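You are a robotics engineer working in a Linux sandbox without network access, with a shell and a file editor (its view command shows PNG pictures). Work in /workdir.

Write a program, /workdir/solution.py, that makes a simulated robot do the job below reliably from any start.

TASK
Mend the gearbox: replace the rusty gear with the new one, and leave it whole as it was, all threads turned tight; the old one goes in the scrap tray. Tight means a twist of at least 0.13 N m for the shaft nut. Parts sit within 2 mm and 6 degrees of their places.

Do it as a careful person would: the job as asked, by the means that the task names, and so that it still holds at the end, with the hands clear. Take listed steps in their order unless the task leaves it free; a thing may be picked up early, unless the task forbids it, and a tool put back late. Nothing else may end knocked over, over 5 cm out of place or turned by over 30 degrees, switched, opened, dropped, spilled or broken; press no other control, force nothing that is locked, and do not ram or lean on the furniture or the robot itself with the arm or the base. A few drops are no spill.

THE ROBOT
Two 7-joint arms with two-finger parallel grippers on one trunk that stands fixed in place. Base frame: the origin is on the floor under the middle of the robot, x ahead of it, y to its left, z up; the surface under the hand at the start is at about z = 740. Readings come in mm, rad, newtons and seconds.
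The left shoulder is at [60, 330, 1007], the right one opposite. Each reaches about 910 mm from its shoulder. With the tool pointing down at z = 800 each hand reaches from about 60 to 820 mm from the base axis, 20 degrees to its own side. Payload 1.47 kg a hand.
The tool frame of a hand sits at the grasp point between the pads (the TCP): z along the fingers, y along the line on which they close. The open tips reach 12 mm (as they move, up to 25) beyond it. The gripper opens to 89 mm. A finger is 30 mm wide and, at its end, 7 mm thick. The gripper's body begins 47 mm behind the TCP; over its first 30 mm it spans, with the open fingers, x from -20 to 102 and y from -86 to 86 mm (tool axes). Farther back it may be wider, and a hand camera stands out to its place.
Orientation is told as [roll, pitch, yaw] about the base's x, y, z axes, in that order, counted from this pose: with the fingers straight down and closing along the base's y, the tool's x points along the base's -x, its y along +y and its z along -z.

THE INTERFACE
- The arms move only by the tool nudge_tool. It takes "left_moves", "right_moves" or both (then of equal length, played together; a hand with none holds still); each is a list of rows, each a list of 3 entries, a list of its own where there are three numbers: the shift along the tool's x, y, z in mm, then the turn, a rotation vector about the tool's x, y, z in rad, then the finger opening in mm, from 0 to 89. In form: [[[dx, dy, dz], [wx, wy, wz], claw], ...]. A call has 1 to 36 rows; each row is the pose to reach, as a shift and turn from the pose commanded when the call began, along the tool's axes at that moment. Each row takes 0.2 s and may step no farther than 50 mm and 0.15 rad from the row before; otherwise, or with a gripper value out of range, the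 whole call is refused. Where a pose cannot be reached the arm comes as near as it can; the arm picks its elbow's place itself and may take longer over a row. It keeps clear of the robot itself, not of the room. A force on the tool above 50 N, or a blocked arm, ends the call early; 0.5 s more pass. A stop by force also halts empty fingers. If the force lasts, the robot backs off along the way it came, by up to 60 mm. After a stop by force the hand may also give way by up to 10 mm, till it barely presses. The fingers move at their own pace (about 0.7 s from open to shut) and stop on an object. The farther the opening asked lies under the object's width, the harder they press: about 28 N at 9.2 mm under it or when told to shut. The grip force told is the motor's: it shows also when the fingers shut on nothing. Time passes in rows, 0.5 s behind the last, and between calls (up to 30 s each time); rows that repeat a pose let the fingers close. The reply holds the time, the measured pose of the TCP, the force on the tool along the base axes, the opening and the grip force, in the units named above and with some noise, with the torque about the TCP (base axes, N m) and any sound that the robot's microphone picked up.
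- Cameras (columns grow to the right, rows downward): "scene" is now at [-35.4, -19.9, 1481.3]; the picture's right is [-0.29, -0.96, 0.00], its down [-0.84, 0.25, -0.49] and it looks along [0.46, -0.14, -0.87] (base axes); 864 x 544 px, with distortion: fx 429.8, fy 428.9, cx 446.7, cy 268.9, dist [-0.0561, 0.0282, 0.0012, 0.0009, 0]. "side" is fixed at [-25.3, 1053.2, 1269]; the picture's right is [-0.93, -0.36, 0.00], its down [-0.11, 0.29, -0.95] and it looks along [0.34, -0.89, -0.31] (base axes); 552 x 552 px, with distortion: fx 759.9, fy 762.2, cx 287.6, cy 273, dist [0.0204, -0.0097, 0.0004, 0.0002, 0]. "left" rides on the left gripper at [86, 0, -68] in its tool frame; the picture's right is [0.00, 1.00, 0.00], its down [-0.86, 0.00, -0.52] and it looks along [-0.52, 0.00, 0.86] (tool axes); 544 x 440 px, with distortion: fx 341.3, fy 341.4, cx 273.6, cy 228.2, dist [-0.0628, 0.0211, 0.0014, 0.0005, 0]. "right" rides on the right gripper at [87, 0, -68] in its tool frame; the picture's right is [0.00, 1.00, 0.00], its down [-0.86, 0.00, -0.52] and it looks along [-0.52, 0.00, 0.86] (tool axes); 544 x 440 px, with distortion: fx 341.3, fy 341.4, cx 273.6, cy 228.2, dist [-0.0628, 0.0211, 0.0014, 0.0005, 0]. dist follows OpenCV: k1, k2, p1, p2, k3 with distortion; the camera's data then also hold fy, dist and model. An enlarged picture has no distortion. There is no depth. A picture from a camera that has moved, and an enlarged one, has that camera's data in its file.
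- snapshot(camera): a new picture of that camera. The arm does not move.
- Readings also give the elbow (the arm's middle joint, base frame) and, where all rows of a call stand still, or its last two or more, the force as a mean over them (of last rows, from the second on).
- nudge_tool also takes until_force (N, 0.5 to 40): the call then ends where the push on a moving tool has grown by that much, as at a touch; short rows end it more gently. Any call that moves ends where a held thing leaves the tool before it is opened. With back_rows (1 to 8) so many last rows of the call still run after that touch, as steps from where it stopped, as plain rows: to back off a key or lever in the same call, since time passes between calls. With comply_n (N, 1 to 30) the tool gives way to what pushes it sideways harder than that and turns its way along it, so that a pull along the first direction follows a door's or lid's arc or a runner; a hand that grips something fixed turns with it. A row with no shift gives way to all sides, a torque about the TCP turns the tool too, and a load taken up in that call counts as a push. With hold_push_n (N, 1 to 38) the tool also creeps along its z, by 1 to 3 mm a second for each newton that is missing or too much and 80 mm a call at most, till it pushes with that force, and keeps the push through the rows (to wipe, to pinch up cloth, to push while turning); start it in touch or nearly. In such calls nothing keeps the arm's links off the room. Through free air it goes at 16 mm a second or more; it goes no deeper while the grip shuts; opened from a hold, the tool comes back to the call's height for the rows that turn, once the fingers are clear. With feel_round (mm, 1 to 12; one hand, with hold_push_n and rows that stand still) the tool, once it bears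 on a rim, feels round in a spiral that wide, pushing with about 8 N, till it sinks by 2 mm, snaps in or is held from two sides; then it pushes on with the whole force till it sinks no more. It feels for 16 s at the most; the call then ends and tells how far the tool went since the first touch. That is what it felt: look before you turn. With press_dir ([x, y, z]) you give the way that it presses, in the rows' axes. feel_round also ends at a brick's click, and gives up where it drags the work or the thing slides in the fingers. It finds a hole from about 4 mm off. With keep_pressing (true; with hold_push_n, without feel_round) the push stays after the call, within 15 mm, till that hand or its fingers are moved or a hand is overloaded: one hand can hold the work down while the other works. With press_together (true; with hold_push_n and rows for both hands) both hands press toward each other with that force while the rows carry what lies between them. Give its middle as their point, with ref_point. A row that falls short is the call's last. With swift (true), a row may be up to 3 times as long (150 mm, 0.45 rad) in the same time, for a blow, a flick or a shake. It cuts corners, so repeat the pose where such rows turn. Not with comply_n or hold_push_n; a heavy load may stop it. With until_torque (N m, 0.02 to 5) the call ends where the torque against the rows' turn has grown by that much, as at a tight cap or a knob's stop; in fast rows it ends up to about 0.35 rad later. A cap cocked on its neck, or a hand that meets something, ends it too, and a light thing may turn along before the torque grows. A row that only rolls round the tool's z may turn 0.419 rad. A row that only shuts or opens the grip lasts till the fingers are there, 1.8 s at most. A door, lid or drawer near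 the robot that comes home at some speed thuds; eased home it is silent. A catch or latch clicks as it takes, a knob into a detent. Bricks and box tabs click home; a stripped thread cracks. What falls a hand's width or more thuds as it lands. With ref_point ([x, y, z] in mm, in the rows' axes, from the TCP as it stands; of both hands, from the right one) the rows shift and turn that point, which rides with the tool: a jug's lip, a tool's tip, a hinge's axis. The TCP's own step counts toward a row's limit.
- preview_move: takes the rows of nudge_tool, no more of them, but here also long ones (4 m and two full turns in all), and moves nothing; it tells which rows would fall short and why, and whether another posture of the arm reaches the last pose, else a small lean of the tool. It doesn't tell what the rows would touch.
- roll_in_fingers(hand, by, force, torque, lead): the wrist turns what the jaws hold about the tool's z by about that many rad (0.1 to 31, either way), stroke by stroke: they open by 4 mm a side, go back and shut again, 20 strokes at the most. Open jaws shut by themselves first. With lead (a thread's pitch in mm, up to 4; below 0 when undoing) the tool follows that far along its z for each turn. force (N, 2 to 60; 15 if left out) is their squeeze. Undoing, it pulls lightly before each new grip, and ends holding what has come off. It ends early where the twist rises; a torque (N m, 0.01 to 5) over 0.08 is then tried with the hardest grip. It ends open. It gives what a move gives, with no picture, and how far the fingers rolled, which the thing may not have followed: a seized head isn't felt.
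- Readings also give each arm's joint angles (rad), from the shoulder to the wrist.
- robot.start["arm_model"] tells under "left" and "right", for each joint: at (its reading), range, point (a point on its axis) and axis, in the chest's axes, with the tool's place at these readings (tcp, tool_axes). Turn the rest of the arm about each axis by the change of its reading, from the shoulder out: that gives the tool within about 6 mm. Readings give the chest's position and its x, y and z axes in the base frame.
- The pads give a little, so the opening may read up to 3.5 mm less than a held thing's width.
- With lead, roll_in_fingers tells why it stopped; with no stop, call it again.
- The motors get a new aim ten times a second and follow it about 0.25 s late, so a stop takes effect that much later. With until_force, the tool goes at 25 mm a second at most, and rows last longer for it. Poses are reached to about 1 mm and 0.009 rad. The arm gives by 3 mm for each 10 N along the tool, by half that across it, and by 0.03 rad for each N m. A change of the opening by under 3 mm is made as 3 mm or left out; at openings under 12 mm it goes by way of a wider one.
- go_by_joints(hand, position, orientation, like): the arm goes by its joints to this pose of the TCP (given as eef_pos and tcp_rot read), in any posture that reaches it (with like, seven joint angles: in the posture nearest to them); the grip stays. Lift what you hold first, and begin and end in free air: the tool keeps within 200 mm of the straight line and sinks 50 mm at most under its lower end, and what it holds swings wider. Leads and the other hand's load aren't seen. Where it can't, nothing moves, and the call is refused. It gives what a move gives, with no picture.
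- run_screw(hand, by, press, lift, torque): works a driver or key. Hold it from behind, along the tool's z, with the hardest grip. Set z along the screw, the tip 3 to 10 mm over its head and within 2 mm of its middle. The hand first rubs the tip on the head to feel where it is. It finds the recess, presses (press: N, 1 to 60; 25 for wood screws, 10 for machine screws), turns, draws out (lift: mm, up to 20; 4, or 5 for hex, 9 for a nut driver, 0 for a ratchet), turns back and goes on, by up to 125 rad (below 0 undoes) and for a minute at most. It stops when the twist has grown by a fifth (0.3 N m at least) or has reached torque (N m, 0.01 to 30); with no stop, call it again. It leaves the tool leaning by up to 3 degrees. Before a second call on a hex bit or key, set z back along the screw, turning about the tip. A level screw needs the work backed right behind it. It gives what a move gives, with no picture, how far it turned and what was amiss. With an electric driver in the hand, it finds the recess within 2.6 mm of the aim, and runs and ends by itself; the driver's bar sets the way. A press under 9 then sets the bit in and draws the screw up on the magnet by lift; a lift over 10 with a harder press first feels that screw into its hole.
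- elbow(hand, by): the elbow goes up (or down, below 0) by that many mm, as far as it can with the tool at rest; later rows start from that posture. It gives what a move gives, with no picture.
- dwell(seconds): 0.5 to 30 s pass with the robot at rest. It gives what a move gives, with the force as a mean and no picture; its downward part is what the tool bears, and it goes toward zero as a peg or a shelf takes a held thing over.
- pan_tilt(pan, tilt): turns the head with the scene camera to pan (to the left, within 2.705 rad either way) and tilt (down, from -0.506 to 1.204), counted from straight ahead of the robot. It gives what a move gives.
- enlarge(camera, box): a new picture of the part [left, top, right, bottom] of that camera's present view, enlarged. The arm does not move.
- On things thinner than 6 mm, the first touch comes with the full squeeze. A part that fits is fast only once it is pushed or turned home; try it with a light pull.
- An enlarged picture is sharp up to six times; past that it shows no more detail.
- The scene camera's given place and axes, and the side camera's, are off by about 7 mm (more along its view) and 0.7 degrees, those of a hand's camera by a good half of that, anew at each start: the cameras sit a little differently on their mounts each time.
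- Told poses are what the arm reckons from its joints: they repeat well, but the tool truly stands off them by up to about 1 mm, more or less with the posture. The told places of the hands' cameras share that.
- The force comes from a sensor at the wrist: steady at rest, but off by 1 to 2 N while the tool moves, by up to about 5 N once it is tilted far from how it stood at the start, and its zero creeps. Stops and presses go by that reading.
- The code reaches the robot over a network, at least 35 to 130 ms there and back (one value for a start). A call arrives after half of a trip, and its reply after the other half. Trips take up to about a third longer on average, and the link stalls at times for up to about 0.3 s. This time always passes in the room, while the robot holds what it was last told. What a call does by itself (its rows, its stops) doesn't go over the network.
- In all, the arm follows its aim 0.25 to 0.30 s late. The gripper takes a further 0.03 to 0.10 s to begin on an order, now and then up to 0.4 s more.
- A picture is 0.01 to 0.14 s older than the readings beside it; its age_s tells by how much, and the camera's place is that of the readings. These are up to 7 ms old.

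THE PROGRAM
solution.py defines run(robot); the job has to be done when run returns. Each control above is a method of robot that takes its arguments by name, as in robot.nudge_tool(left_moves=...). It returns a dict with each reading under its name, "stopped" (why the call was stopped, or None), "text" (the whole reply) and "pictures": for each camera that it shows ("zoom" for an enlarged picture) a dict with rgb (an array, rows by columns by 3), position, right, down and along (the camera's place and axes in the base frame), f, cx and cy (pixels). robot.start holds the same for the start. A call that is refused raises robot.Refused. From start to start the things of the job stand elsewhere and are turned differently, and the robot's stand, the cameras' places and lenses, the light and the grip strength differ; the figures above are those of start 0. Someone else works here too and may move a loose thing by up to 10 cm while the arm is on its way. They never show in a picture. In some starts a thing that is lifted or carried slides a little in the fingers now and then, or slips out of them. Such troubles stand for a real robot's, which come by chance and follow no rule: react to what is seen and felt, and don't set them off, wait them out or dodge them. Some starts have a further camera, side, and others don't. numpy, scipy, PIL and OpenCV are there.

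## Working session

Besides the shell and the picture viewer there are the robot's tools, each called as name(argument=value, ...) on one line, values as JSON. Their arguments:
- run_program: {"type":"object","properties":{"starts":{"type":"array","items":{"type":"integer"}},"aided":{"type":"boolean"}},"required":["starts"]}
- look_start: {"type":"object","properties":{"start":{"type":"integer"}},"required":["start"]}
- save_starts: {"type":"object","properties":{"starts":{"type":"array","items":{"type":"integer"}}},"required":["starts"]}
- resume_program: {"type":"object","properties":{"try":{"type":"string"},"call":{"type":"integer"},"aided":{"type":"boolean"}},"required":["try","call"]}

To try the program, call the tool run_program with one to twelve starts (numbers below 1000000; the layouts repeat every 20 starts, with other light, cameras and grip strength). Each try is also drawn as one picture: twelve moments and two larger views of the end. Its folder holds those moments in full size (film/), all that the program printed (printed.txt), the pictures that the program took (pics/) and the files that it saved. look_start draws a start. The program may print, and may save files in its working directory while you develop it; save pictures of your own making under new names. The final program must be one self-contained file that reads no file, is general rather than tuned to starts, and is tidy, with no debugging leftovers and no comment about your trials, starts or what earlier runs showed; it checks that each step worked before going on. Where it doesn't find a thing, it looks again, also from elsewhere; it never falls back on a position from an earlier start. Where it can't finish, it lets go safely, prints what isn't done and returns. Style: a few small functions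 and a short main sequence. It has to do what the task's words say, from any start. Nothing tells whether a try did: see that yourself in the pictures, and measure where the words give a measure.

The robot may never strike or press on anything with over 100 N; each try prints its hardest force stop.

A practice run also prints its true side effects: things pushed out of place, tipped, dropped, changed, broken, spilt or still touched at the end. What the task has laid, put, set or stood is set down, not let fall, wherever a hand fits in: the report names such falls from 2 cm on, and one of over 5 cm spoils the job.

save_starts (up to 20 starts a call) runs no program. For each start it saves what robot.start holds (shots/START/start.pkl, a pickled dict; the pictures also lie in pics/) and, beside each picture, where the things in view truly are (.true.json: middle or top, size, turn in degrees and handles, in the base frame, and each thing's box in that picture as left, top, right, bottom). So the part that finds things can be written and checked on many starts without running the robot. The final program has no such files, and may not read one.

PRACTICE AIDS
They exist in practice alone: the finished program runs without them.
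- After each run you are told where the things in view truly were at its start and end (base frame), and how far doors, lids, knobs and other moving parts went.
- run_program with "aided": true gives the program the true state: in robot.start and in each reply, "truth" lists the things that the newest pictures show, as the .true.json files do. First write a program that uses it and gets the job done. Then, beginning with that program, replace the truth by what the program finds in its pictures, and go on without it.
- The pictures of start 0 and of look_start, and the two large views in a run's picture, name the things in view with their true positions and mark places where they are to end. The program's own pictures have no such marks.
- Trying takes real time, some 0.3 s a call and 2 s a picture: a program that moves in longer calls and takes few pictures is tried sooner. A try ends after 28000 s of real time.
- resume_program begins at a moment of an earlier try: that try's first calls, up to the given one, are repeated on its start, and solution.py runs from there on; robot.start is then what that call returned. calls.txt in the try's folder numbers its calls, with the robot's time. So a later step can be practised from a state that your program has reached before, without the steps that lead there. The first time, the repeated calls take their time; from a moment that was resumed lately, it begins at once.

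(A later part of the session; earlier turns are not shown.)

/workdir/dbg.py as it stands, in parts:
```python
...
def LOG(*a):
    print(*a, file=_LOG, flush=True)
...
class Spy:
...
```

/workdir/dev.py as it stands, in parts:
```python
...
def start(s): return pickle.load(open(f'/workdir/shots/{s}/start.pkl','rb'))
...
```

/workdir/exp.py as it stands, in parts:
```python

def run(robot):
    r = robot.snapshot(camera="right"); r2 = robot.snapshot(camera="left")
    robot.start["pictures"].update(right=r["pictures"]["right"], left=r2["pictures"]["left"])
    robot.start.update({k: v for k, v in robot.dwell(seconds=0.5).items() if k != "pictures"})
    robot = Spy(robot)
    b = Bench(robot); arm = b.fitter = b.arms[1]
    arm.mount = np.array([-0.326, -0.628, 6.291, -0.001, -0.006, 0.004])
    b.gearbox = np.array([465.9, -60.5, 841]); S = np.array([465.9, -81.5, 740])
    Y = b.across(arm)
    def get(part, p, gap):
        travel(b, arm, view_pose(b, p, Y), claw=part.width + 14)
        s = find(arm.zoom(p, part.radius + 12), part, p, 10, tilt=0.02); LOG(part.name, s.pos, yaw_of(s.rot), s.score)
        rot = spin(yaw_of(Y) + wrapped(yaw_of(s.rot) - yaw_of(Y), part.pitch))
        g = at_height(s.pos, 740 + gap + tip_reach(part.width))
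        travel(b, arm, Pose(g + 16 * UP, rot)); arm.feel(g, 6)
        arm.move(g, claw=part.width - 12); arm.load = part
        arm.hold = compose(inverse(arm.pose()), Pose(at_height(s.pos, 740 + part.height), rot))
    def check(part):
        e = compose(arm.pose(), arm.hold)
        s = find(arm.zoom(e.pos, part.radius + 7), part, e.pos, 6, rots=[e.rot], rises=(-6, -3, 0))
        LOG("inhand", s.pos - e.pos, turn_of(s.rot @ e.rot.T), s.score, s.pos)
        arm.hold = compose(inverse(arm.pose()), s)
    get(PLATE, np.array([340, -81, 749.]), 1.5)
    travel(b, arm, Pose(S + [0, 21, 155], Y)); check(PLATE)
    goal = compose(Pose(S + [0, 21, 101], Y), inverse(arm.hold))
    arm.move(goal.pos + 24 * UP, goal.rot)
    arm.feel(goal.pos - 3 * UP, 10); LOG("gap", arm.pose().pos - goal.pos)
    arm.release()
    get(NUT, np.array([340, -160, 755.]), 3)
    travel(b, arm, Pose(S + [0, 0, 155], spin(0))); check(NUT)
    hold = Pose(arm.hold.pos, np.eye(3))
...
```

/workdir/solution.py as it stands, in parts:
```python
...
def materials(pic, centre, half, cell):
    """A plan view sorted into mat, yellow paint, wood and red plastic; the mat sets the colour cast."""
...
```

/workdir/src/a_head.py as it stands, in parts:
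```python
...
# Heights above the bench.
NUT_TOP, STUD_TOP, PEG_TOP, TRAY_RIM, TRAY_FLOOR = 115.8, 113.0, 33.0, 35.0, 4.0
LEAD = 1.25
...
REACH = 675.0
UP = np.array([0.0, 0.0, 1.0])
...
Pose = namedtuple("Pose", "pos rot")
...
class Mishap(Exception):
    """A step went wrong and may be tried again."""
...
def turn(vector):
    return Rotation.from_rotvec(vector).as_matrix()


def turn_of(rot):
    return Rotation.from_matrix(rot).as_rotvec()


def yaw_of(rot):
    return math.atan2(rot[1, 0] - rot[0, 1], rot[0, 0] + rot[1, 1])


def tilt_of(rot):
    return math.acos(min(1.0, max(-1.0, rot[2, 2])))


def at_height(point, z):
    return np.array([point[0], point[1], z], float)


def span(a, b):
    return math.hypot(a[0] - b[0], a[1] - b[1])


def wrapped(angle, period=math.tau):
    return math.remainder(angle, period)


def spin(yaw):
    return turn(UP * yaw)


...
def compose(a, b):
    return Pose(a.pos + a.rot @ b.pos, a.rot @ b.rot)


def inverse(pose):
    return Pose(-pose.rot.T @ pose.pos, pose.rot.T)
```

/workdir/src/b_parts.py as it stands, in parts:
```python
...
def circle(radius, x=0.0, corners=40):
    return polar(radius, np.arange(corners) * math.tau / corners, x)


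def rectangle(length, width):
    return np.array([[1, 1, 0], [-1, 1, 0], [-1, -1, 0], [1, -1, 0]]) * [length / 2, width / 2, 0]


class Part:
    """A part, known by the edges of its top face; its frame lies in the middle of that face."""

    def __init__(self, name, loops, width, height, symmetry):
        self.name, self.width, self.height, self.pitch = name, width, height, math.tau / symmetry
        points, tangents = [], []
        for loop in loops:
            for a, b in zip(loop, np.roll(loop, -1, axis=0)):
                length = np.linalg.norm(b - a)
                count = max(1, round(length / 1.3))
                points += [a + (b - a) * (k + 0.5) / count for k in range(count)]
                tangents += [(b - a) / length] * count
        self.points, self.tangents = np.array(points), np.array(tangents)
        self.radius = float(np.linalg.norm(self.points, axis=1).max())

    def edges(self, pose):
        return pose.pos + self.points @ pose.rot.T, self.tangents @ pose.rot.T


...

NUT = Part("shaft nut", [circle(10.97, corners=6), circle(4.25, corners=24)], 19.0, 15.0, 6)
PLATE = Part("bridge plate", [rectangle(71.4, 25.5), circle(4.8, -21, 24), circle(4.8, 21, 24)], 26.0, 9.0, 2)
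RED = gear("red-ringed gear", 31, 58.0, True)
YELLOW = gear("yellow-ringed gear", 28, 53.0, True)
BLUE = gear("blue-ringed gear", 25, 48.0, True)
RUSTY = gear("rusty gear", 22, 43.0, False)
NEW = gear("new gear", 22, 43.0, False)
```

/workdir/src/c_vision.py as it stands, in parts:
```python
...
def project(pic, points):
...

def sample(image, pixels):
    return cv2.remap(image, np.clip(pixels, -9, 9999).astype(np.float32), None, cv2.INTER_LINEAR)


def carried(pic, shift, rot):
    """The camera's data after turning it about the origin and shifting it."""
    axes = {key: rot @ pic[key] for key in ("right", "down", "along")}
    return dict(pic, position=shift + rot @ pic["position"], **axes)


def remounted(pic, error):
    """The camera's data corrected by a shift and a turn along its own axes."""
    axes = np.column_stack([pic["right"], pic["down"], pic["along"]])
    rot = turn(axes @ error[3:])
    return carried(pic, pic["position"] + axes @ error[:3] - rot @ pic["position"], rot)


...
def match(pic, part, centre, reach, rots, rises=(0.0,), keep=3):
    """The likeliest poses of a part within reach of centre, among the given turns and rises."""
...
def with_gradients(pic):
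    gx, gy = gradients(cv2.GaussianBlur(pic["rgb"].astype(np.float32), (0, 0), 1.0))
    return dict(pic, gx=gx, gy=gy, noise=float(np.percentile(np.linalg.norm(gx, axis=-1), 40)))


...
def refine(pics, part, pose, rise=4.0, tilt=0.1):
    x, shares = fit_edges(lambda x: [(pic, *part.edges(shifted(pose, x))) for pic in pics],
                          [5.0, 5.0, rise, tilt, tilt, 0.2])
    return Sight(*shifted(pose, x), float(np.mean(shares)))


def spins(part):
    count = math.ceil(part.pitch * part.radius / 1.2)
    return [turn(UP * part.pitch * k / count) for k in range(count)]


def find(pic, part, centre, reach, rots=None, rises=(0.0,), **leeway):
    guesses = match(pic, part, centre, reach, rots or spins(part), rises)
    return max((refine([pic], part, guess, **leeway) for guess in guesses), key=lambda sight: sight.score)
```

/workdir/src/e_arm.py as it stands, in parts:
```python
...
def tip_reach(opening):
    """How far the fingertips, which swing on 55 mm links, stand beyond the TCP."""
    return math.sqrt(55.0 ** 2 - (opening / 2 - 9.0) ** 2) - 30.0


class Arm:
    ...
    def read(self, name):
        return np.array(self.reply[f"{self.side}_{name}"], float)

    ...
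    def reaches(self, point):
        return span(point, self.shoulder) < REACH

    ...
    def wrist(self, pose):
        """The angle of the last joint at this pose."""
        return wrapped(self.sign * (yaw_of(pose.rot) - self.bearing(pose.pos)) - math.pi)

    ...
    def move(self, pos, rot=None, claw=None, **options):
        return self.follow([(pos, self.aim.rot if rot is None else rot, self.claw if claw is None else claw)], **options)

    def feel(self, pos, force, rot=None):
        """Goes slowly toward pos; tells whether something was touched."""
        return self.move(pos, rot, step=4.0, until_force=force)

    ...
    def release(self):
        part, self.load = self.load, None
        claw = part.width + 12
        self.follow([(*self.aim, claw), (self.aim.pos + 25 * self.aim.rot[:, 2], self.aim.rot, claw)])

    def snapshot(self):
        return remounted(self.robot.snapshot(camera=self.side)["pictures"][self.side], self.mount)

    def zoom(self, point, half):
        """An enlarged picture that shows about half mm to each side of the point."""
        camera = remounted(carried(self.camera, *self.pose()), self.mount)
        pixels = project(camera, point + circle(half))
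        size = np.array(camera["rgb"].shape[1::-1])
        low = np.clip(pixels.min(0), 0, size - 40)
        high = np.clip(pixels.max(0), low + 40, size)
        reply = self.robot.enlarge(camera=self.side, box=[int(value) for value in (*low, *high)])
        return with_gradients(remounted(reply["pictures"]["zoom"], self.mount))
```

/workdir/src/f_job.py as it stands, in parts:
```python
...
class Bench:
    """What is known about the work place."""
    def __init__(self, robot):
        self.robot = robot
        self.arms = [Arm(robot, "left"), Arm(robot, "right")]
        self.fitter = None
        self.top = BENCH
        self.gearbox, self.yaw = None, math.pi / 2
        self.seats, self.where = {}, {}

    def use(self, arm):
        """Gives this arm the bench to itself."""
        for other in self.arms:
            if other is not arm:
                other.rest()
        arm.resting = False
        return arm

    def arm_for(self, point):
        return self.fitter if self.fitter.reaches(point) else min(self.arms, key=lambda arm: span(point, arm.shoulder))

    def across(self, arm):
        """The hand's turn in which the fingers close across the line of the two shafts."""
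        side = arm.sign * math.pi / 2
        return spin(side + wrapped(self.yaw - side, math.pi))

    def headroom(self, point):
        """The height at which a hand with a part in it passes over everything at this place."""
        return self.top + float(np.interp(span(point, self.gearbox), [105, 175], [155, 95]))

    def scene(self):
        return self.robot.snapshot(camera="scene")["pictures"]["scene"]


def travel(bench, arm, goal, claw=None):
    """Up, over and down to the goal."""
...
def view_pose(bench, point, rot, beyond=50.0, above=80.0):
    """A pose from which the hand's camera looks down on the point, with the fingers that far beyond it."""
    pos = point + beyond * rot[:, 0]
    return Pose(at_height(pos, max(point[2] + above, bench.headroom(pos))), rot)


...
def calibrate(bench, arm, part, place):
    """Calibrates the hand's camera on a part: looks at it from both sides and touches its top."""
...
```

resume_program(try="006_start4", call=96, aided=true)

```text
start 4: the program crashed; ended at 151 s after 9 calls; force stops 0; side effects: none; picture: runs/010_start4/film.png
truly, at the start (base frame, mm): new gear middle [430.0, 295.0, 767.0], turned -90.0 degrees; blue-ringed gear middle [465.0, -81.0, 799.0], turned -90.0 degrees; yellow-ringed gear middle [465.0, -81.0, 812.0], turned -90.0 degrees; red-ringed gear middle [465.0, -81.0, 825.0], turned -90.0 degrees; bridge plate middle [465.0, -60.0, 836.0], turned -90.0 degrees; shaft nut middle [465.0, -81.0, 848.0], turned -90.0 degrees; rusty gear middle [465.0, -81.0, 786.0], turned -90.0 degrees; scrap tray top [377.0, -370.0, 744.0], turned -93.0 degrees; gearbox case middle [465.0, -60.0, 796.0], turned -90.0 degrees; spare gear board middle [390.0, 215.0, 753.0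], turned -90.0 degrees; scrap tray middle [377.0, -370.0, 757.0], turned -93.0 degrees
truly, at the end (base frame, mm): new gear middle [430.0, 295.0, 767.0], turned -90.0 degrees; blue-ringed gear middle [465.0, -81.0, 800.0], turned -90.0 degrees; yellow-ringed gear middle [275.0, -71.0, 746.0], turned -90.0 degrees; red-ringed gear middle [275.0, -151.0, 746.0], turned -90.0 degrees; bridge plate middle [350.0, 5.0, 744.0], turned -90.0 degrees; shaft nut middle [340.0, -160.0, 747.0], turned 60.0 degrees; rusty gear middle [465.0, -81.0, 787.0], turned -90.0 degrees; scrap tray top [377.0, -370.0, 744.0], turned -93.0 degrees; gearbox case middle [465.0, -60.0, 796.0], turned -90.0 degrees; gearbox leaflet middle [749.0, -33.0, 873.0], turned -89.0 degrees; spare gear board middle [390.0, 215.0, 753.0], turned -90.0 degrees; scrap tray middle [377.0, -370.0, 757.0], turned -93.0 degrees; yellow wiping cloth middle [594.0, 241.0, 756.0], its own corners [[554.0, 280.0, 741.0], [640.0, 248.0, 741.0], [536.0, 184.0, 767.0], [487.0, 280.0, 740.0]], 32% lying open; white wiping cloth middle [578.0, 471.0, 763.0], its own corners [[592.0, 380.0, 741.0], [604.0, 465.0, 741.0], [585.0, 555.0, 741.0], [575.0, 398.0, 749.0]], 18% lying open
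Traceback (most recent call last):
  File "solution.py", line 680, in run
    travel(b, arm, Pose(S + [0, 21, 155], Y)); check(PLATE)
    ~~~~~~^^^^^^^^^^^^^^^^^^^^^^^^^^^^^^^^^^^
  File "solution.py", line 527, in travel
    arm.follow(over + [(*goal, claw)] * bool(goal.pos[2] < over[-1][0][2]), step=49.0)
    ~~~~~~~~~~^^^^^^^^^^^^^^^^^^^^^^^^^^^^^^^^^^^^^^^^^^^^^^^^^^^^^^^^^^^^^^^^^^^^^^^^
  File "solution.py", line 447, in follow
    return self.play(self.rows(waypoints, step), **options)
           ~~~~~~~~~^^^^^^^^^^^^^^^^^^^^^^^^^^^^^^^^^^^^^^^
  File "solution.py", line 439, in play
    self.check_load()
    ~~~~~~~~~~~~~~~^^
  File "solution.py", line 459, in check_load
    raise Mishap(f"the {part.name} is not in the fingers")
<run_path>.Mishap: the bridge plate is not in the fingers
```

```bash
cd /workdir; d=$(ls -d runs/* | tail -1); ls $d; cut -c1-210 $d/log.txt | sed 's/stopped in row/row/; s/(right hand): the//' | tail -n +9
```

```text
calls.txt
film
film.png
log.txt
pics
printed.txt
solution.py
      TRUE scrap tray [377.0, -370.0, 757.0] -93.0 0
      TRUE spare gear board [390.0, 215.0, 753.0] -90.0 0
  #2 enlarge right
bridge plate [340.658 -81.56  748.926] 1.5720544477906269 1.0
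  #3 nudge r 4  t145.9 p[340.2,-80.9,782.4] r[-0.003,-0.003,-1.572] F[-0.4,0.8,0.5] T[-0.14,-0.07,-0.01] o39.6 j7 -0.808 
      TRUE bridge plate [345.0, -33.0, 744.0] -90.0 0
  #4 nudge r 4 {'until_force': 6} t147.2 p[341.2,-81.5,766.3] r[0.0,-0.002,-1.573] F[0.3,0.5,0.1] T[-0.09,0.03,-0.01] o39.6 j7 -0.78 
      TRUE bridge plate [350.0, 5.0, 744.0] -90.0 0
  #5 nudge r 1  t148.2 p[341.0,-81.7,766.1] r[0.0,-0.002,-1.573] F[0.4,0.6,0.0] T[-0.11,0.05,0.0] o13.7 j7 -0.778 
  #6 nudge r 9  t150.6 p[466.4,-60.6,894.8] r[-0.004,-0.001,-1.572] F[-0.1,0.5,-0.1] T[-0.07,-0.03,-0.01] o13.7 j7 -0.948 
```

```bash
cd /workdir; cat > src/g_handle.py <<'EOF'
# ---------------------------------------------------------------- finding a part

def warmth(pic, sight, radius):
    """How reddish a gear's face is at that radius."""
    red, green, _ = np.log(sample(pic["rgb"], project(pic, sight.pos + circle(radius) @ sight.rot.T)[None])[0] + 6.0).T
    return float(np.median(red - green))


def is_part(bench, pic, part, sight):
    """Tells a part from a poor match, from the gears of the other shaft, and the new gear from the rusty one."""
    if sight.score < 0.45:
        return False
    if part in (NUT, PLATE):
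        return sight.score > 0.55
    other_shaft = 2 * bench.gearbox - bench.seats[NUT].pos
    if span(sight.pos, other_shaft) < 12 and sight.pos[2] < bench.gearbox[2] - 4:
        return False
    return part not in (NEW, RUSTY) or (warmth(pic, sight, 17.0) > 0.17) == (part is RUSTY)


def look_at(bench, arm, part, guess, rot=None):
    """A close look at a part where it is thought to be; its pose, or None."""
    rot = bench.across(arm) if rot is None else rot
    beyond = 75.0 if span(guess.pos, bench.seats[NUT].pos) < 10 else 50.0
    travel(bench, arm, view_pose(bench, guess.pos, rot, beyond), claw=part.width + 14)
    pic = arm.zoom(guess.pos, part.radius + 22)
    sight = find(pic, part, guess.pos, 20, [guess.rot @ rot for rot in spins(part)], (-6, 0, 6))
    LOG("look", part.name, sight.pos, round(math.degrees(yaw_of(sight.rot)), 1), round(math.degrees(tilt_of(sight.rot)), 1), round(sight.score, 2), round(warmth(pic, sight, 17.0), 2))
    if not is_part(bench, pic, part, sight):
        return None
    bench.where[part] = Pose(sight.pos, nearest_turn(part, sight.rot, guess.rot))
    return bench.where[part]


def nearest_turn(part, rot, near):
    """Of the turns in which the part looks as it does in rot, the one nearest to near."""
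    return rot @ spin(part.pitch * round(yaw_of(rot.T @ near) / part.pitch))


def leans(*tilts):
    return [turn(axis) for tilt in tilts for axis in circle(tilt, corners=round(6 + 8 * tilt))]


def guesses_in(bench, pic, part, centre, reach, rises, tilts=()):
    rots = [lean @ rot for lean in [np.eye(3)] + leans(*tilts) for rot in spins(part, 1.8)]
    centre = at_height(centre, bench.top + part.height)
    sights = [refine([pic], part, guess, 10.0, 0.3) for guess in match(pic, part, centre, reach, rots, rises, keep=8)]
    best = max(sights, key=lambda sight: sight.score * is_part(bench, pic, part, sight))
    LOG("guess", part.name, best.pos, round(math.degrees(tilt_of(best.rot)), 1), round(best.score, 2))
    return [best] if is_part(bench, pic, part, best) else []


def search(bench, arm, part):
    """Guesses for a lost part with the side to look from: near its last place, on the gearbox, then anywhere."""
    last = at_height(bench.where[part].pos, bench.top)
    for rot in (bench.across(arm), bench.across(arm) @ spin(math.pi)):
        travel(bench, arm, view_pose(bench, last, rot, -40, 240), claw=89)
        pic = with_gradients(arm.snapshot())
        yield from ((guess, rot) for guess in guesses_in(bench, pic, part, last, 130, (0, 14)))
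        if span(last, bench.gearbox) < 160:
            middle = at_height(bench.gearbox, bench.top + 30)
            travel(bench, arm, view_pose(bench, middle, rot, 0, 200))
            pic = arm.zoom(middle, 105)
            yield from ((guess, rot) for guess in guesses_in(bench, pic, part, middle, 110, range(0, 120, 14)))
            yield from ((guess, rot) for guess in guesses_in(bench, pic, part, middle, 110, range(10, 120, 18), (0.35, 0.7)))
    for shift in circle(170, corners=6):
        pic = bench.scene_zoom(last + shift, 150)
        yield from ((guess, None) for guess in guesses_in(bench, pic, part, last + shift, 150, (6,)))


def locate(bench, part):
    """The arm for a part, and the part's pose as that arm sees it now."""
    def closely(guess, rot=None):
        arm = bench.use(bench.arm_for(guess.pos))
        if not arm.calibrated:
            bench.where[part] = guess
            calibrate(bench, arm, part, guess.pos)
            guess = bench.where[part]
        return arm, look_at(bench, arm, part, guess, rot)

    arm, pose = closely(bench.where[part])
    guesses = search(bench, arm, part)
    while pose is None:
        guess = next(guesses, None)
        if guess is None:
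            raise Mishap(f"the {part.name} was not found")
        arm, pose = closely(*guess)
    return arm, pose


# ---------------------------------------------------------------- picking and laying

def obstacles(bench, but):
    """Points on the upper edges of the gearbox and of the other parts."""
    shaft = [circle(r, 21) + z * UP for r, z in ((4, STUD_TOP), (8, 92))]
    cluster = [circle(r, -21) + z * UP for r, z in ((4, 104), (17, 92), (22, 66), (31, 32))]
    case = [circle(1) * [x, y, 0] + 34 * UP for x, y in ((72, 52), (62, 42))]
    frame = bench.seats[PLATE].rot
    points = [at_height(bench.gearbox, bench.top) + np.vstack(shaft + cluster + case) @ frame.T]
    return np.vstack(points + [part.edges(pose)[0][::3] for part, pose in bench.where.items() if part is not but])


def clash(points, hand, claw):
    """How deep the hand would cut into the points as it comes down to this pose."""
    x, y, z = ((points - hand.pos) @ hand.rot).T
    out = np.abs(y) - claw / 2
    fingers = np.interp(out, [-3, -2, 9, 10, 17, 42, 43], [999, -tip_reach(claw), -tip_reach(claw), -8, -8, 40, 999])
    underside = np.minimum(np.where(np.abs(x) < 18, fingers, 999), np.where((x > -108) & (x < 40) & (out < 45), 44, 999))
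    return float(np.maximum(z - underside, 0).max())


def grasp_pose(bench, arm, part, pose, claw):
    """The hand's pose for gripping a part: clear of other things, and turned so that it suits the part's seat."""
    rot = spin(yaw_of(pose.rot)) if tilt_of(pose.rot) < 0.06 else pose.rot
    best = rot @ bench.seats[part].rot.T @ bench.across(arm)
    best = nearest_turn(part, rot, best) if part in (NUT, PLATE) else best
    pos = pose.pos + rot[:, 2] * (tip_reach(part.width) + part.bare - part.height)
    if span(pos, bench.seats[NUT].pos) < 10:
        pos[2] = max(pos[2], bench.lowest)
    points = obstacles(bench, part)

    def cost(angle):
        hand = Pose(pos, best @ spin(angle))
        return clash(points, hand, claw) + 0.3 * abs(wrapped(angle)) + 99 * (abs(arm.wrist(hand)) > 2.75)

    return Pose(pos, best @ spin(min(np.arange(0, math.tau - 0.01, part.pitch), key=cost)))


def grip(arm, part, pose):
    """Shuts the fingers on the part at that pose."""
    arm.move(arm.aim.pos, claw=part.width - 12)
    if abs(arm.read("opening") - part.width) > 3.5:
        arm.move(arm.aim.pos, claw=part.width + 14)
        raise Mishap(f"the fingers did not close on the {part.name}")
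    arm.load, arm.hold = part, compose(inverse(arm.pose()), pose)


def pick(bench, arm, part, pose):
    claw = part.width + 12
    hand = grasp_pose(bench, arm, part, pose, claw)
    travel(bench, arm, Pose(hand.pos + hand.rot[:, 2] * (part.height + 2), hand.rot), claw)
    if arm.feel(hand.pos, 6.0) and np.linalg.norm(arm.aim.pos - hand.pos) > 4:
        raise Mishap(f"the fingers met something on the way to the {part.name}")
    grip(arm, part, pose)
    if span(pose.pos, bench.gearbox) < 100:
        arm.move(at_height(arm.aim.pos, bench.headroom(pose.pos)), step=10.0)


def take(bench, part, goal):
    """Gets the part into the hand that reaches the goal, by way of the bench if the other one has to fetch it."""
    while not bench.arm_for(goal).load:
        holder = next((arm for arm in bench.arms if arm.load), None)
        if holder:
            lay(bench, holder, free_spot(bench, part, [holder, bench.arm_for(goal)]))
        arm, pose = locate(bench, part, bench.arm_for(goal))
        pick(bench, arm, part, pose)
    return bench.arm_for(goal)


def check_hold(arm):
    """Measures how the part lies in the fingers."""
    part, guess = arm.load, compose(arm.pose(), arm.hold)
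    rots = [lean @ guess.rot @ spin(angle) for lean in [np.eye(3)] + leans(0.15)
            for angle in np.linspace(-0.12, 0.12, 7)]
    sight = find(arm.zoom(guess.pos, part.radius + 8), part, guess.pos, 9, rots, (-6, -3, 0), tilt=0.05)
    LOG("hold", part.name, sight.pos, sight.pos - guess.pos, np.degrees(turn_of(sight.rot @ guess.rot.T)).round(1), round(sight.score, 2))
    if sight.score > 0.4:
        arm.hold = compose(inverse(arm.pose()), Pose(sight.pos, nearest_turn(part, sight.rot, guess.rot)))


def room_on(mask, cell):
    return cv2.distanceTransform(cv2.medianBlur(mask.astype(np.uint8), 3), cv2.DIST_L2, 5) * cell


def free_spot(bench, part, arms):
    """A bare place on the mat or the board, in front of the gearbox, that these arms reach."""
    masks, places = materials(bench.scene(), at_height(bench.gearbox, bench.top), 480, 4.0)
    table = cv2.morphologyEx(masks["mat"], cv2.MORPH_CLOSE, np.ones((1, 101), np.uint8))
    on_mat = np.minimum(room_on(masks["mat"], 4.0), room_on(table, 4.0) - 12)
    on_board = room_on(masks["wood"], 4.0) * (np.linalg.norm(places - bench.board, axis=-1) < 260) - 8
    room = np.maximum(on_mat, on_board) - part.radius
    places = places + (on_board > on_mat)[..., None] * BOARD * UP
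    costs = np.linalg.norm((places - bench.gearbox)[..., :2], axis=-1) + 25 * np.maximum(26 - room, 0)
    for arm in arms:
        stretch = np.linalg.norm(places[..., :2] - arm.shoulder, axis=-1)
        costs += np.where((stretch < 260) | (stretch > REACH - 20), np.inf, np.maximum(np.abs(stretch - 450) - 130, 0))
    costs[(room < 12) | (places[..., 0] > bench.gearbox[0] - 60)] = np.inf
    points = obstacles(bench, part)
    for index in np.argsort(costs, axis=None)[:np.isfinite(costs).sum()]:
        place = places.reshape(-1, 3)[index]
        hands = [Pose(place + UP * tip_reach(part.width), bench.across(arm)) for arm in arms]
        apart = np.linalg.norm((points - place)[:, :2], axis=1).min() > part.radius + 10
        if apart and not any(clash(points, hand, part.width + 20) for hand in hands):
            LOG("spot", part.name, place, room.ravel()[index])
            return place
    raise Mishap(f"there is no room to lay the {part.name} down")


def lay(bench, arm, place, guarded=12.0):
    """Sets the held part down on the place, by touch."""
    part = arm.load
    rest = Pose(place + part.height * UP, spin(yaw_of(bench.across(arm) @ arm.hold.rot)))
    hand = compose(rest, inverse(arm.hold))
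    travel(bench, arm, Pose(hand.pos + guarded * UP, hand.rot))
    if not arm.feel(hand.pos - 6 * UP, 3.0) or arm.aim.pos[2] > hand.pos[2] + 9:
        raise Mishap(f"the {part.name} did not come to rest where it should")
    bench.where[part] = rest
    arm.release()


EOF
python3 - <<'EOF'
import re
def sub(f,a,b):
    s=open('/workdir/src/'+f).read(); assert a in s,(f,a); open('/workdir/src/'+f,'w').write(s.replace(a,b))
sub('c_vision.py','''def spins(part):
    count = math.ceil(part.pitch * part.radius / 1.2)
    return [turn(UP * part.pitch * k / count) for k in range(count)]''','''def spins(part, step=1.2):
    count = math.ceil(part.pitch * part.radius / step)
    return [spin(part.pitch * k / count) for k in range(count)]''')
sub('b_parts.py','''symmetry):
        self.name, self.width, self.height, self.pitch = name, width, height, math.tau / symmetry''','''symmetry, bare=1.2):
        self.name, self.width, self.height, self.pitch = name, width, height, math.tau / symmetry
        self.bare = bare  # so much of its foot stays below the fingertips''')
sub('b_parts.py','19.0, 15.0, 6)','19.0, 15.0, 6, bare=2.8)')
sub('b_parts.py','NUT = Part(','STAND = Part("gearbox stand", [rectangle(200, 150)], 150.0, 10.0, 2)\nNUT = Part(')
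sub('a_head.py','NUT_TOP, STUD_TOP, PEG_TOP, TRAY_RIM, TRAY_FLOOR = 115.8, 113.0, 33.0, 35.0, 4.0','NUT_TOP, STUD_TOP, BOARD, PEG_TOP, TRAY_RIM, TRAY_FLOOR = 115.8, 113.0, 12.0, 33.0, 35.0, 4.0')
s=open('/workdir/src/e_arm.py').read()
s=s[:s.index('    def zoom(')]+'''    def zoom(self, point, half):
        box = box_around(remounted(carried(self.camera, *self.pose()), self.mount), point, half)
        return with_gradients(remounted(self.robot.enlarge(camera=self.side, box=box)["pictures"]["zoom"], self.mount))


'''
s=s.replace("return span(point, self.shoulder) < REACH","return 210 < span(point, self.shoulder) < REACH")
open('/workdir/src/e_arm.py','w').write(s)
sub('c_vision.py','def sample(','''def box_around(pic, point, half):
    """The part of the picture that shows about half mm to each side of the point."""
    pixels = project(pic, point + circle(half))
    size = np.array(pic["rgb"].shape[1::-1])
    low = np.clip(pixels.min(0), 0, size - 40)
    return [int(value) for value in (*low, *np.clip(pixels.max(0), low + 40, size))]


def sample(''')
sub('f_job.py','''    def arm_for(self, point):
        return self.fitter if self.fitter.reaches(point) else min(self.arms, key=lambda arm: span(point, arm.shoulder))
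''','''    def arm_for(self, point, preferred=None):
        preferred = preferred or self.fitter
        if preferred and preferred.reaches(point):
            return preferred
        return min(self.arms, key=lambda arm: abs(span(point, arm.shoulder) - 400))
''')
sub('f_job.py','''        return self.robot.snapshot(camera="scene")["pictures"]["scene"]
''','''        self.head = carried(self.robot.snapshot(camera="scene")["pictures"]["scene"], self.head_error, np.eye(3))
        return self.head

    def scene_zoom(self, point, half):
        reply = self.robot.enlarge(camera="scene", box=box_around(self.head, point, half))
        return with_gradients(carried(reply["pictures"]["zoom"], self.head_error, np.eye(3)))

    @property
    def lowest(self):
        """The lowest height of the TCP over the shaft at which the gripper's body clears the stud."""
        return self.top + STUD_TOP - 45.5
''')
sub('f_job.py','''        self.seats, self.where = {}, {}
''','''        self.board, self.seats, self.where = None, {}, {}
        self.head, self.head_error = robot.start["pictures"]["scene"], np.zeros(3)
''')
sub('g_handle.py','def locate(bench, part):','def locate(bench, part, preferred=None):')
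sub('g_handle.py','bench.use(bench.arm_for(guess.pos))','bench.use(bench.arm_for(guess.pos, preferred))')
EOF
cat > exp0.py <<'EOF'

def setup(robot):
    pics = {c: robot.snapshot(camera=c)["pictures"][c] for c in ("left", "right", "scene")}
    robot.start.update({k: v for k, v in robot.dwell(seconds=0.5).items() if k != "pictures"})
    robot.start["pictures"] = pics
    robot = Spy(robot)
    b = Bench(robot); arm = b.fitter = b.arms[1]; b.arms[0].resting = True
    arm.mount = np.array([-0.326, -0.628, 6.291, -0.001, -0.006, 0.004]); arm.calibrated = True
    b.gearbox = np.array([465.9, -60.5, 841]); S = np.array([465.9, -81.5, 740]); b.board = np.array([430, 295, 773.])
    Y = b.across(arm)
    b.seats = {NUT: Pose(S + 115.8 * UP, np.eye(3)), PLATE: Pose(b.gearbox, Y)}
    for k, p in enumerate((RED, YELLOW, BLUE, RUSTY)): b.seats[p] = Pose(S + (91.8 - 13 * k) * UP, Y)
    b.where.update(b.seats); b.seats[NEW] = b.seats[RUSTY]
    for p, c in ((PLATE, (340, -81, 749.)), (NUT, (340, -160, 755.)), (RED, (275, -151, 753.)), (YELLOW, (275, -71, 753.)), (NEW, (430, 295, 773.))):
        b.where[p] = Pose(np.array(c), b.seats[p].rot)
    return robot, b, arm, S, Y
EOF
python3 - <<'EOF'
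s=open('/workdir/exp.py').read()
s='''
def run(robot):
    robot, b, arm, S, Y = setup(robot)
    def get(part, p, gap):
        for k in range(3):
            try:
                return take(b, part, S)
            except Mishap as e:
                LOG(e)
    def check(part): check_hold(arm)
'''+s[s.index('    get(PLATE'):]
open('/workdir/exp.py','w').write(s)
EOF
cat src/[a-g]_*.py dbg.py exp0.py exp.py > solution.py; python3 -c "import solution"
cat > lg <<'EOF'
#!/bin/bash
d=$(ls -d /workdir/runs/$1* | tail -1)
sed 's/stopped in row/row/; s/([a-z]* hand): the//; s/ on the tool changed by as much as was asked.*//; s/; the commanded.*//; s/until_//' $d/log.txt | cut -c1-200
EOF
chmod +x lg
```

```text
(no output)
```

resume_program(try="006_start4", call=96, aided=true)

```text
start 4: the program ran to its end; ended at 277 s after 72 calls; force stops 0; side effects: gb nut is still touched; picture: runs/011_start4/film.png
truly, at the start (base frame, mm): new gear middle [430.0, 295.0, 767.0], turned -90.0 degrees; blue-ringed gear middle [465.0, -81.0, 799.0], turned -90.0 degrees; yellow-ringed gear middle [465.0, -81.0, 812.0], turned -90.0 degrees; red-ringed gear middle [465.0, -81.0, 825.0], turned -90.0 degrees; bridge plate middle [465.0, -60.0, 836.0], turned -90.0 degrees; shaft nut middle [465.0, -81.0, 848.0], turned -90.0 degrees; rusty gear middle [465.0, -81.0, 786.0], turned -90.0 degrees; scrap tray top [377.0, -370.0, 744.0], turned -93.0 degrees; gearbox case middle [465.0, -60.0, 796.0], turned -90.0 degrees; spare gear board middle [390.0, 215.0, 753.0], turned -90.0 degrees; scrap tray middle [377.0, -370.0, 757.0], turned -93.0 degrees
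truly, at the end (base frame, mm): new gear middle [430.0, 295.0, 767.0], turned -90.0 degrees; blue-ringed gear middle [465.0, -81.0, 800.0], turned -90.0 degrees; yellow-ringed gear middle [275.0, -71.0, 746.0], turned -90.0 degrees; red-ringed gear middle [275.0, -151.0, 746.0], turned -90.0 degrees; bridge plate middle [466.0, -60.0, 836.0], turned 90.0 degrees; shaft nut middle [465.0, -81.0, 848.0], turned -123.0 degrees; rusty gear middle [465.0, -81.0, 787.0], turned -90.0 degrees; scrap tray top [377.0, -370.0, 744.0], turned -93.0 degrees; gearbox case middle [465.0, -60.0, 796.0], turned -90.0 degrees; gearbox leaflet middle [749.0, -33.0, 873.0], turned -89.0 degrees; scrap tray middle [377.0, -370.0, 757.0], turned -93.0 degrees; spare gear board middle [390.0, 215.0, 753.0], turned -90.0 degrees; yellow wiping cloth middle [594.0, 241.0, 756.0], its own corners [[554.0, 280.0, 741.0], [640.0, 248.0, 741.0], [536.0, 184.0, 767.0], [487.0, 280.0, 740.0]], 32% lying open; white wiping cloth middle [578.0, 471.0, 763.0], its own corners [[592.0, 380.0, 741.0], [604.0, 465.0, 741.0], [585.0, 555.0, 741.0], [575.0, 398.0, 749.0]], 18% lying open; cloth tote middle [700.0, -435.0, 786.0], turned -90.0 degrees
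```

```bash
cd /workdir; ./lg | tail -n +10 | sed 's/ j7 [-0-9.]*//; s/nudge r//'
```

```text
      TRUE spare gear board [390.0, 215.0, 753.0] -90.0 0
  #2 enlarge right
look bridge plate [340.748 -81.514 749.074] -89.9 0.6 1.0 -0.23
  #3  5  t146.7 p[340.5,-80.9,777.2] r[-0.002,-0.002,-1.572] F[-0.2,0.6,-0.5] T[-0.1,-0.02,0.0] o39.6 
      TRUE bridge plate [345.0, -30.0, 744.0] -90.0 0
  #4  3 {'force': 6.0} t147.8 p[340.8,-81.6,766.4] r[0.0,0.0,-1.572] F[0.2,0.4,-0.2] T[-0.08,0.02,-0.01] o39.6 
      TRUE bridge plate [350.0, 5.0, 744.0] -90.0 0
  #5  1  t148.8 p[340.9,-81.5,766.5] r[0.0,0.0,-1.572] F[0.1,0.4,-0.1] T[-0.08,0.0,0.0] o13.7 
  #6  1  t149.8 p[340.9,-81.5,766.5] r[0.0,0.0,-1.572] F[0.0,0.4,-0.3] T[-0.07,-0.01,0.0] o39.6 
the fingers did not close on the bridge plate
  #7  7  t151.7 p[341.1,-131.5,861.3] r[0.002,0.002,-1.573] F[0.2,0.4,0.1] T[-0.07,0.01,0.0] o39.6 
  #8 enlarge right
look bridge plate [353.431 -77.512 747.223] 1.5 4.8 0.12 -0.41
  #9  5  t153.7 p[340.6,-41.4,980.1] r[0.002,0.0,-1.573] F[0.3,0.6,0.0] T[-0.11,0.03,0.0] o88.9 
  #10 snapshot right
guess bridge plate [351.003   5.304 753.614] 4.7 0.98
  #11  3  t155.8 p[351.2,-44.8,884.9] r[-0.004,-0.002,-1.572] F[0.0,0.7,0.0] T[-0.1,0.0,0.01] o40.3 
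  #12 enlarge right
look bridge plate [350.919   4.126 749.032] 90.0 0.8 0.99 -0.24
  #13  24  t161.8 p[350.6,4.2,777.2] r[0.0,0.002,1.571] F[0.5,1.0,0.0] T[-0.16,0.08,0.0] o37.1 
  #14  3 {'force': 6.0} t163.0 p[351.3,4.2,765.8] r[-0.002,0.0,1.573] F[0.1,0.7,-0.1] T[-0.12,0.02,0.0] o37.1 
  #15  1  t164.0 p[351.3,4.3,766.0] r[-0.002,0.002,1.573] F[0.0,0.7,0.2] T[-0.14,0.03,0.0] o25.9 
  #16  25  t169.5 p[466.1,-60.1,894.9] r[0.002,0.002,-1.569] F[-0.1,0.6,-0.5] T[-0.11,-0.02,-0.01] o25.9 
      TRUE bridge plate [466.0, -61.0, 873.0] 90.0 0
  #17 enlarge right
hold bridge plate [466.839 -61.223 877.52 ] [ 0.29  -1.297 -0.413] [ 0.1 -0.6  0.3] 0.75
  #18  1  t170.6 p[465.4,-59.2,882.6] r[0.002,0.01,-1.571] F[0.7,0.6,-0.4] T[-0.11,0.1,0.0] o25.9 
      TRUE bridge plate [465.0, -59.0, 861.0] 90.0 0
  #19  7 {'force': 10} t172.6 p[465.7,-59.7,857.8] r[0.003,0.005,-1.571] F[-1.9,-0.5,5.2] T[-0.22,0.03,-0.02] o25.9 
      TRUE bridge plate [466.0, -60.0, 836.0] 90.0 0
gap [ 0.454 -0.209 -0.59 ]
  #20  2  t174.2 p[464.7,-60.1,880.3] r[0.0,0.009,-1.569] F[0.7,0.7,0.3] T[-0.13,0.1,-0.01] o38.2 
  #21  7  t176.1 p[340.2,-209.7,834.7] r[0.0,0.001,-1.571] F[0.1,-0.1,0.0] T[0.0,0.01,0.0] o32.8 
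  #22 enlarge right
look shaft nut [ 341.244 -160.948  755.659] 30.1 0.3 0.94 -0.4
  #23  10  t178.8 p[341.4,-160.6,785.4] r[-0.002,-0.002,-2.614] F[-0.2,0.4,-0.2] T[-0.05,-0.05,0.0] o29.9 
  #24  5 {'force': 6.0} t180.4 p[341.2,-160.8,768.1] r[0.0,0.0,-2.613] F[0.4,0.6,0.1] T[-0.09,0.05,0.0] o29.9 
  #25  1  t181.5 p[341.2,-160.8,768.2] r[0.0,0.0,-2.613] F[0.2,0.4,0.3] T[-0.08,0.01,0.0] o19.1 
  #26  21  t186.3 p[465.5,-81.3,894.7] r[-0.002,0.0,-0.004] F[0.2,0.9,-0.8] T[-0.14,0.02,0.0] o19.1 
      TRUE shaft nut [466.0, -81.0, 874.0] -150.0 0
  #27 enlarge right
hold shaft nut [468.619 -81.878 879.313] [ 3.081 -0.702 -2.846] [ 0.3 -2.2  0.7] 1.0
  #28  1  t187.2 p[462.2,-80.5,886.8] r[-0.004,0.002,-0.002] F[0.1,0.3,-0.5] T[-0.04,0.01,-0.01] o19.1 
      TRUE shaft nut [462.0, -80.0, 866.0] -150.0 0
  #29  4 {'force': 6} t188.5 p[462.9,-80.7,880.9] r[-0.004,0.002,-0.004] F[-0.1,0.7,0.3] T[-0.13,-0.01,0.0] o19.1 row 4  force
      TRUE shaft nut [463.0, -81.0, 860.0] -150.0 0
gap [0.121 0.265 9.512]
  #30  14 {'torque': 0.1} t191.9 p[464.3,-82.3,879.3] r[0.0,-0.012,1.052] F[1.9,3.8,-0.1] T[-0.05,-0.03,0.0] o19.1 
      TRUE shaft nut [465.0, -82.0, 859.0] -89.0 1
  #31  16  t196.7 p[465.9,-81.2,877.2] r[0.009,-0.003,0.0] F[0.1,1.8,0.2] T[-0.03,-0.01,0.02] o18.7 
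      TRUE shaft nut [465.0, -81.0, 856.0] -90.0 0
  #32  13 {'torque': 0.06} t199.8 p[465.2,-80.5,876.4] r[-0.003,-0.007,1.047] F[-0.5,3.6,0.4] T[-0.06,-0.02,0.01] o18.7 
      TRUE shaft nut [465.0, -81.0, 855.0] -30.0 0
  #33  16  t204.4 p[466.0,-81.4,876.0] r[0.007,-0.002,0.007] F[0.4,2.2,-0.4] T[-0.04,-0.06,0.02] o18.7 
  #34  13 {'torque': 0.06} t207.5 p[465.3,-80.6,874.9] r[0.0,-0.006,1.049] F[-0.1,3.4,0.0] T[-0.08,0.02,0.01] o19.1 
      TRUE shaft nut [465.0, -81.0, 854.0] 30.0 0
  #35  16  t212.1 p[465.8,-81.2,875.6] r[0.007,-0.005,0.005] F[0.8,0.9,-0.4] T[-0.11,0.0,0.01] o18.7 
  #36  13 {'torque': 0.06} t216.1 p[465.4,-80.5,874.6] r[0.0,-0.008,1.049] F[0.6,4.1,-0.1] T[-0.13,0.08,0.02] o19.1 
      TRUE shaft nut [465.0, -81.0, 853.0] 90.0 0
  #37  16  t220.6 p[466.2,-81.3,874.8] r[0.007,-0.004,0.003] F[2.4,2.2,0.1] T[-0.08,0.06,0.01] o18.7 
  #38  13 {'torque': 0.06} t224.2 p[465.4,-80.3,873.6] r[0.0,-0.007,1.049] F[0.3,3.6,-0.1] T[-0.07,0.02,0.01] o18.7 
      TRUE shaft nut [465.0, -81.0, 852.0] 150.0 0
  #39  16  t228.7 p[466.0,-81.2,873.6] r[0.007,-0.003,0.003] F[2.2,2.0,0.0] T[-0.03,0.05,-0.01] o18.7 
  #40  13 {'torque': 0.06} t232.7 p[465.5,-80.6,872.3] r[0.0,-0.007,1.045] F[0.1,3.4,0.2] T[-0.09,0.07,0.01] o18.7 
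      TRUE shaft nut [465.0, -81.0, 851.0] -150.0 0
  #41  16  t237.3 p[465.4,-81.3,872.3] r[0.005,-0.005,0.009] F[-0.1,1.7,-0.2] T[-0.02,0.03,0.02] o18.7 
  #42  13 {'torque': 0.06} t240.4 p[465.2,-81.0,871.3] r[-0.002,-0.005,1.047] F[-2.2,2.4,0.1] T[-0.12,0.01,0.02] o18.7 
      TRUE shaft nut [465.0, -81.0, 850.0] -90.0 0
  #43  16  t245.0 p[465.4,-81.3,871.6] r[0.004,0.0,0.007] F[0.1,2.6,-0.4] T[-0.11,0.02,0.02] o18.7 
  #44  26 {'torque': 0.06} t252.8 p[465.3,-81.0,870.7] r[0.0,-0.004,1.049] F[-0.5,2.8,-0.6] T[-0.1,-0.05,-0.01] o18.7 
      TRUE shaft nut [465.0, -81.0, 849.0] -30.0 0
  #45  16  t257.3 p[466.4,-81.2,870.8] r[0.007,-0.004,0.007] F[1.6,2.2,-0.3] T[-0.11,0.06,-0.01] o18.7 
  #46  26 {'torque': 0.06} t259.8 p[465.3,-82.2,870.2] r[0.002,0.001,-1.296] F[0.3,0.2,-0.1] T[-0.12,0.04,-0.05] o18.7 row 8  torque grew by the amount asked
      TRUE shaft nut [465.0, -81.0, 848.0] -104.0 0
  #47  1  t260.6 p[465.2,-82.3,870.2] r[0.002,0.002,-1.337] F[0.6,-0.1,0.1] T[-0.08,0.09,0.08] o18.7 
      TRUE shaft nut [465.0, -81.0, 848.0] -106.0 0
  #48  1  t261.3 p[465.2,-82.3,870.2] r[0.002,0.0,-1.387] F[0.1,0.7,-0.3] T[-0.12,0.05,0.08] o18.7 
      TRUE shaft nut [465.0, -81.0, 848.0] -109.0 0
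  #49  1  t262.1 p[465.1,-82.3,870.2] r[0.002,0.0,-1.442] F[0.6,1.0,-0.1] T[-0.15,0.14,0.13] o18.7 
      TRUE shaft nut [465.0, -81.0, 848.0] -112.0 0
  #50  1  t262.9 p[465.1,-82.3,870.2] r[0.0,0.0,-1.485] F[0.4,0.6,0.0] T[-0.1,0.11,0.22] o19.1 
      TRUE shaft nut [465.0, -81.0, 848.0] -114.0 0
  #51  1  t263.6 p[465.1,-82.2,870.2] r[0.0,0.0,-1.532] F[-0.1,0.4,0.0] T[-0.08,0.03,0.22] o19.1 
      TRUE shaft nut [465.0, -81.0, 848.0] -117.0 0
  #52  1  t264.4 p[465.0,-82.2,870.2] r[0.0,0.0,-1.583] F[0.2,0.6,-0.2] T[-0.13,0.03,0.3] o19.1 
      TRUE shaft nut [465.0, -81.0, 848.0] -119.0 0
  #53  1  t265.1 p[465.0,-82.1,870.2] r[0.0,0.0,-1.63] F[0.0,0.0,0.0] T[-0.11,-0.02,0.34] o19.1 
      TRUE shaft nut [465.0, -81.0, 848.0] -121.0 0
  #54  1  t265.9 p[464.9,-81.9,870.2] r[0.0,0.0,-1.679] F[0.3,0.9,-0.2] T[-0.07,0.03,0.31] o19.4 
      TRUE shaft nut [465.0, -81.0, 848.0] -123.0 0
  #55  1  t266.7 p[464.9,-81.7,870.2] r[0.0,0.0,-1.737] F[0.5,0.4,-0.3] T[-0.08,0.04,0.29] o20.2 
  #56  1  t267.4 p[464.8,-82.1,870.1] r[0.0,0.0,-1.785] F[0.2,0.1,0.1] T[-0.1,0.06,0.26] o20.5 
  #57  1  t268.4 p[464.8,-81.8,870.1] r[0.003,0.0,-1.838] F[0.3,0.8,-0.1] T[-0.08,0.15,0.24] o20.9 
  #58  1  t269.3 p[464.9,-81.6,870.3] r[0.0,-0.002,-1.88] F[-2.6,1.0,1.1] T[-0.15,0.09,0.25] o21.2 
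  #59  1  t270.1 p[464.7,-82.1,870.3] r[-0.002,-0.002,-1.934] F[-3.4,1.2,1.2] T[-0.11,0.03,0.17] o21.2 
  #60  1  t270.9 p[464.6,-82.0,870.2] r[0.002,0.0,-1.988] F[-2.7,1.7,-0.1] T[-0.11,0.07,0.19] o21.6 
  #61  1  t271.6 p[464.6,-81.9,870.1] r[0.0,-0.002,-2.033] F[-2.7,1.1,0.7] T[-0.11,0.1,0.18] o21.6 
  #62  1  t272.5 p[464.7,-81.8,870.1] r[-0.002,0.003,-2.089] F[-1.6,3.0,0.4] T[-0.08,0.06,0.1] o22.0 
  #63  1  t273.2 p[464.9,-81.6,870.1] r[-0.004,0.002,-2.138] F[-2.4,1.3,0.8] T[-0.1,0.06,0.13] o22.0 
  #64  1  t274.0 p[464.7,-81.8,870.0] r[-0.002,0.007,-2.185] F[-2.7,1.8,0.2] T[-0.03,0.11,0.06] o22.0 
  #65  1  t274.8 p[464.5,-81.8,870.0] r[0.0,-0.002,-2.236] F[-4.1,0.4,1.5] T[-0.09,0.09,0.06] o21.6 
  #66  1  t275.5 p[464.7,-81.6,870.0] r[-0.002,0.0,-2.288] F[-2.4,3.2,0.4] T[-0.07,0.16,0.01] o21.6 
  #67  1  t276.3 p[464.5,-81.9,869.9] r[-0.003,0.002,-2.337] F[-3.1,2.1,0.5] T[0.0,0.14,0.02] o21.6 
  #68  1  t277.0 p[464.7,-81.7,869.9] r[-0.007,0.002,-2.393] F[-2.4,3.3,-0.1] T[-0.07,0.08,-0.02] o21.2 
```

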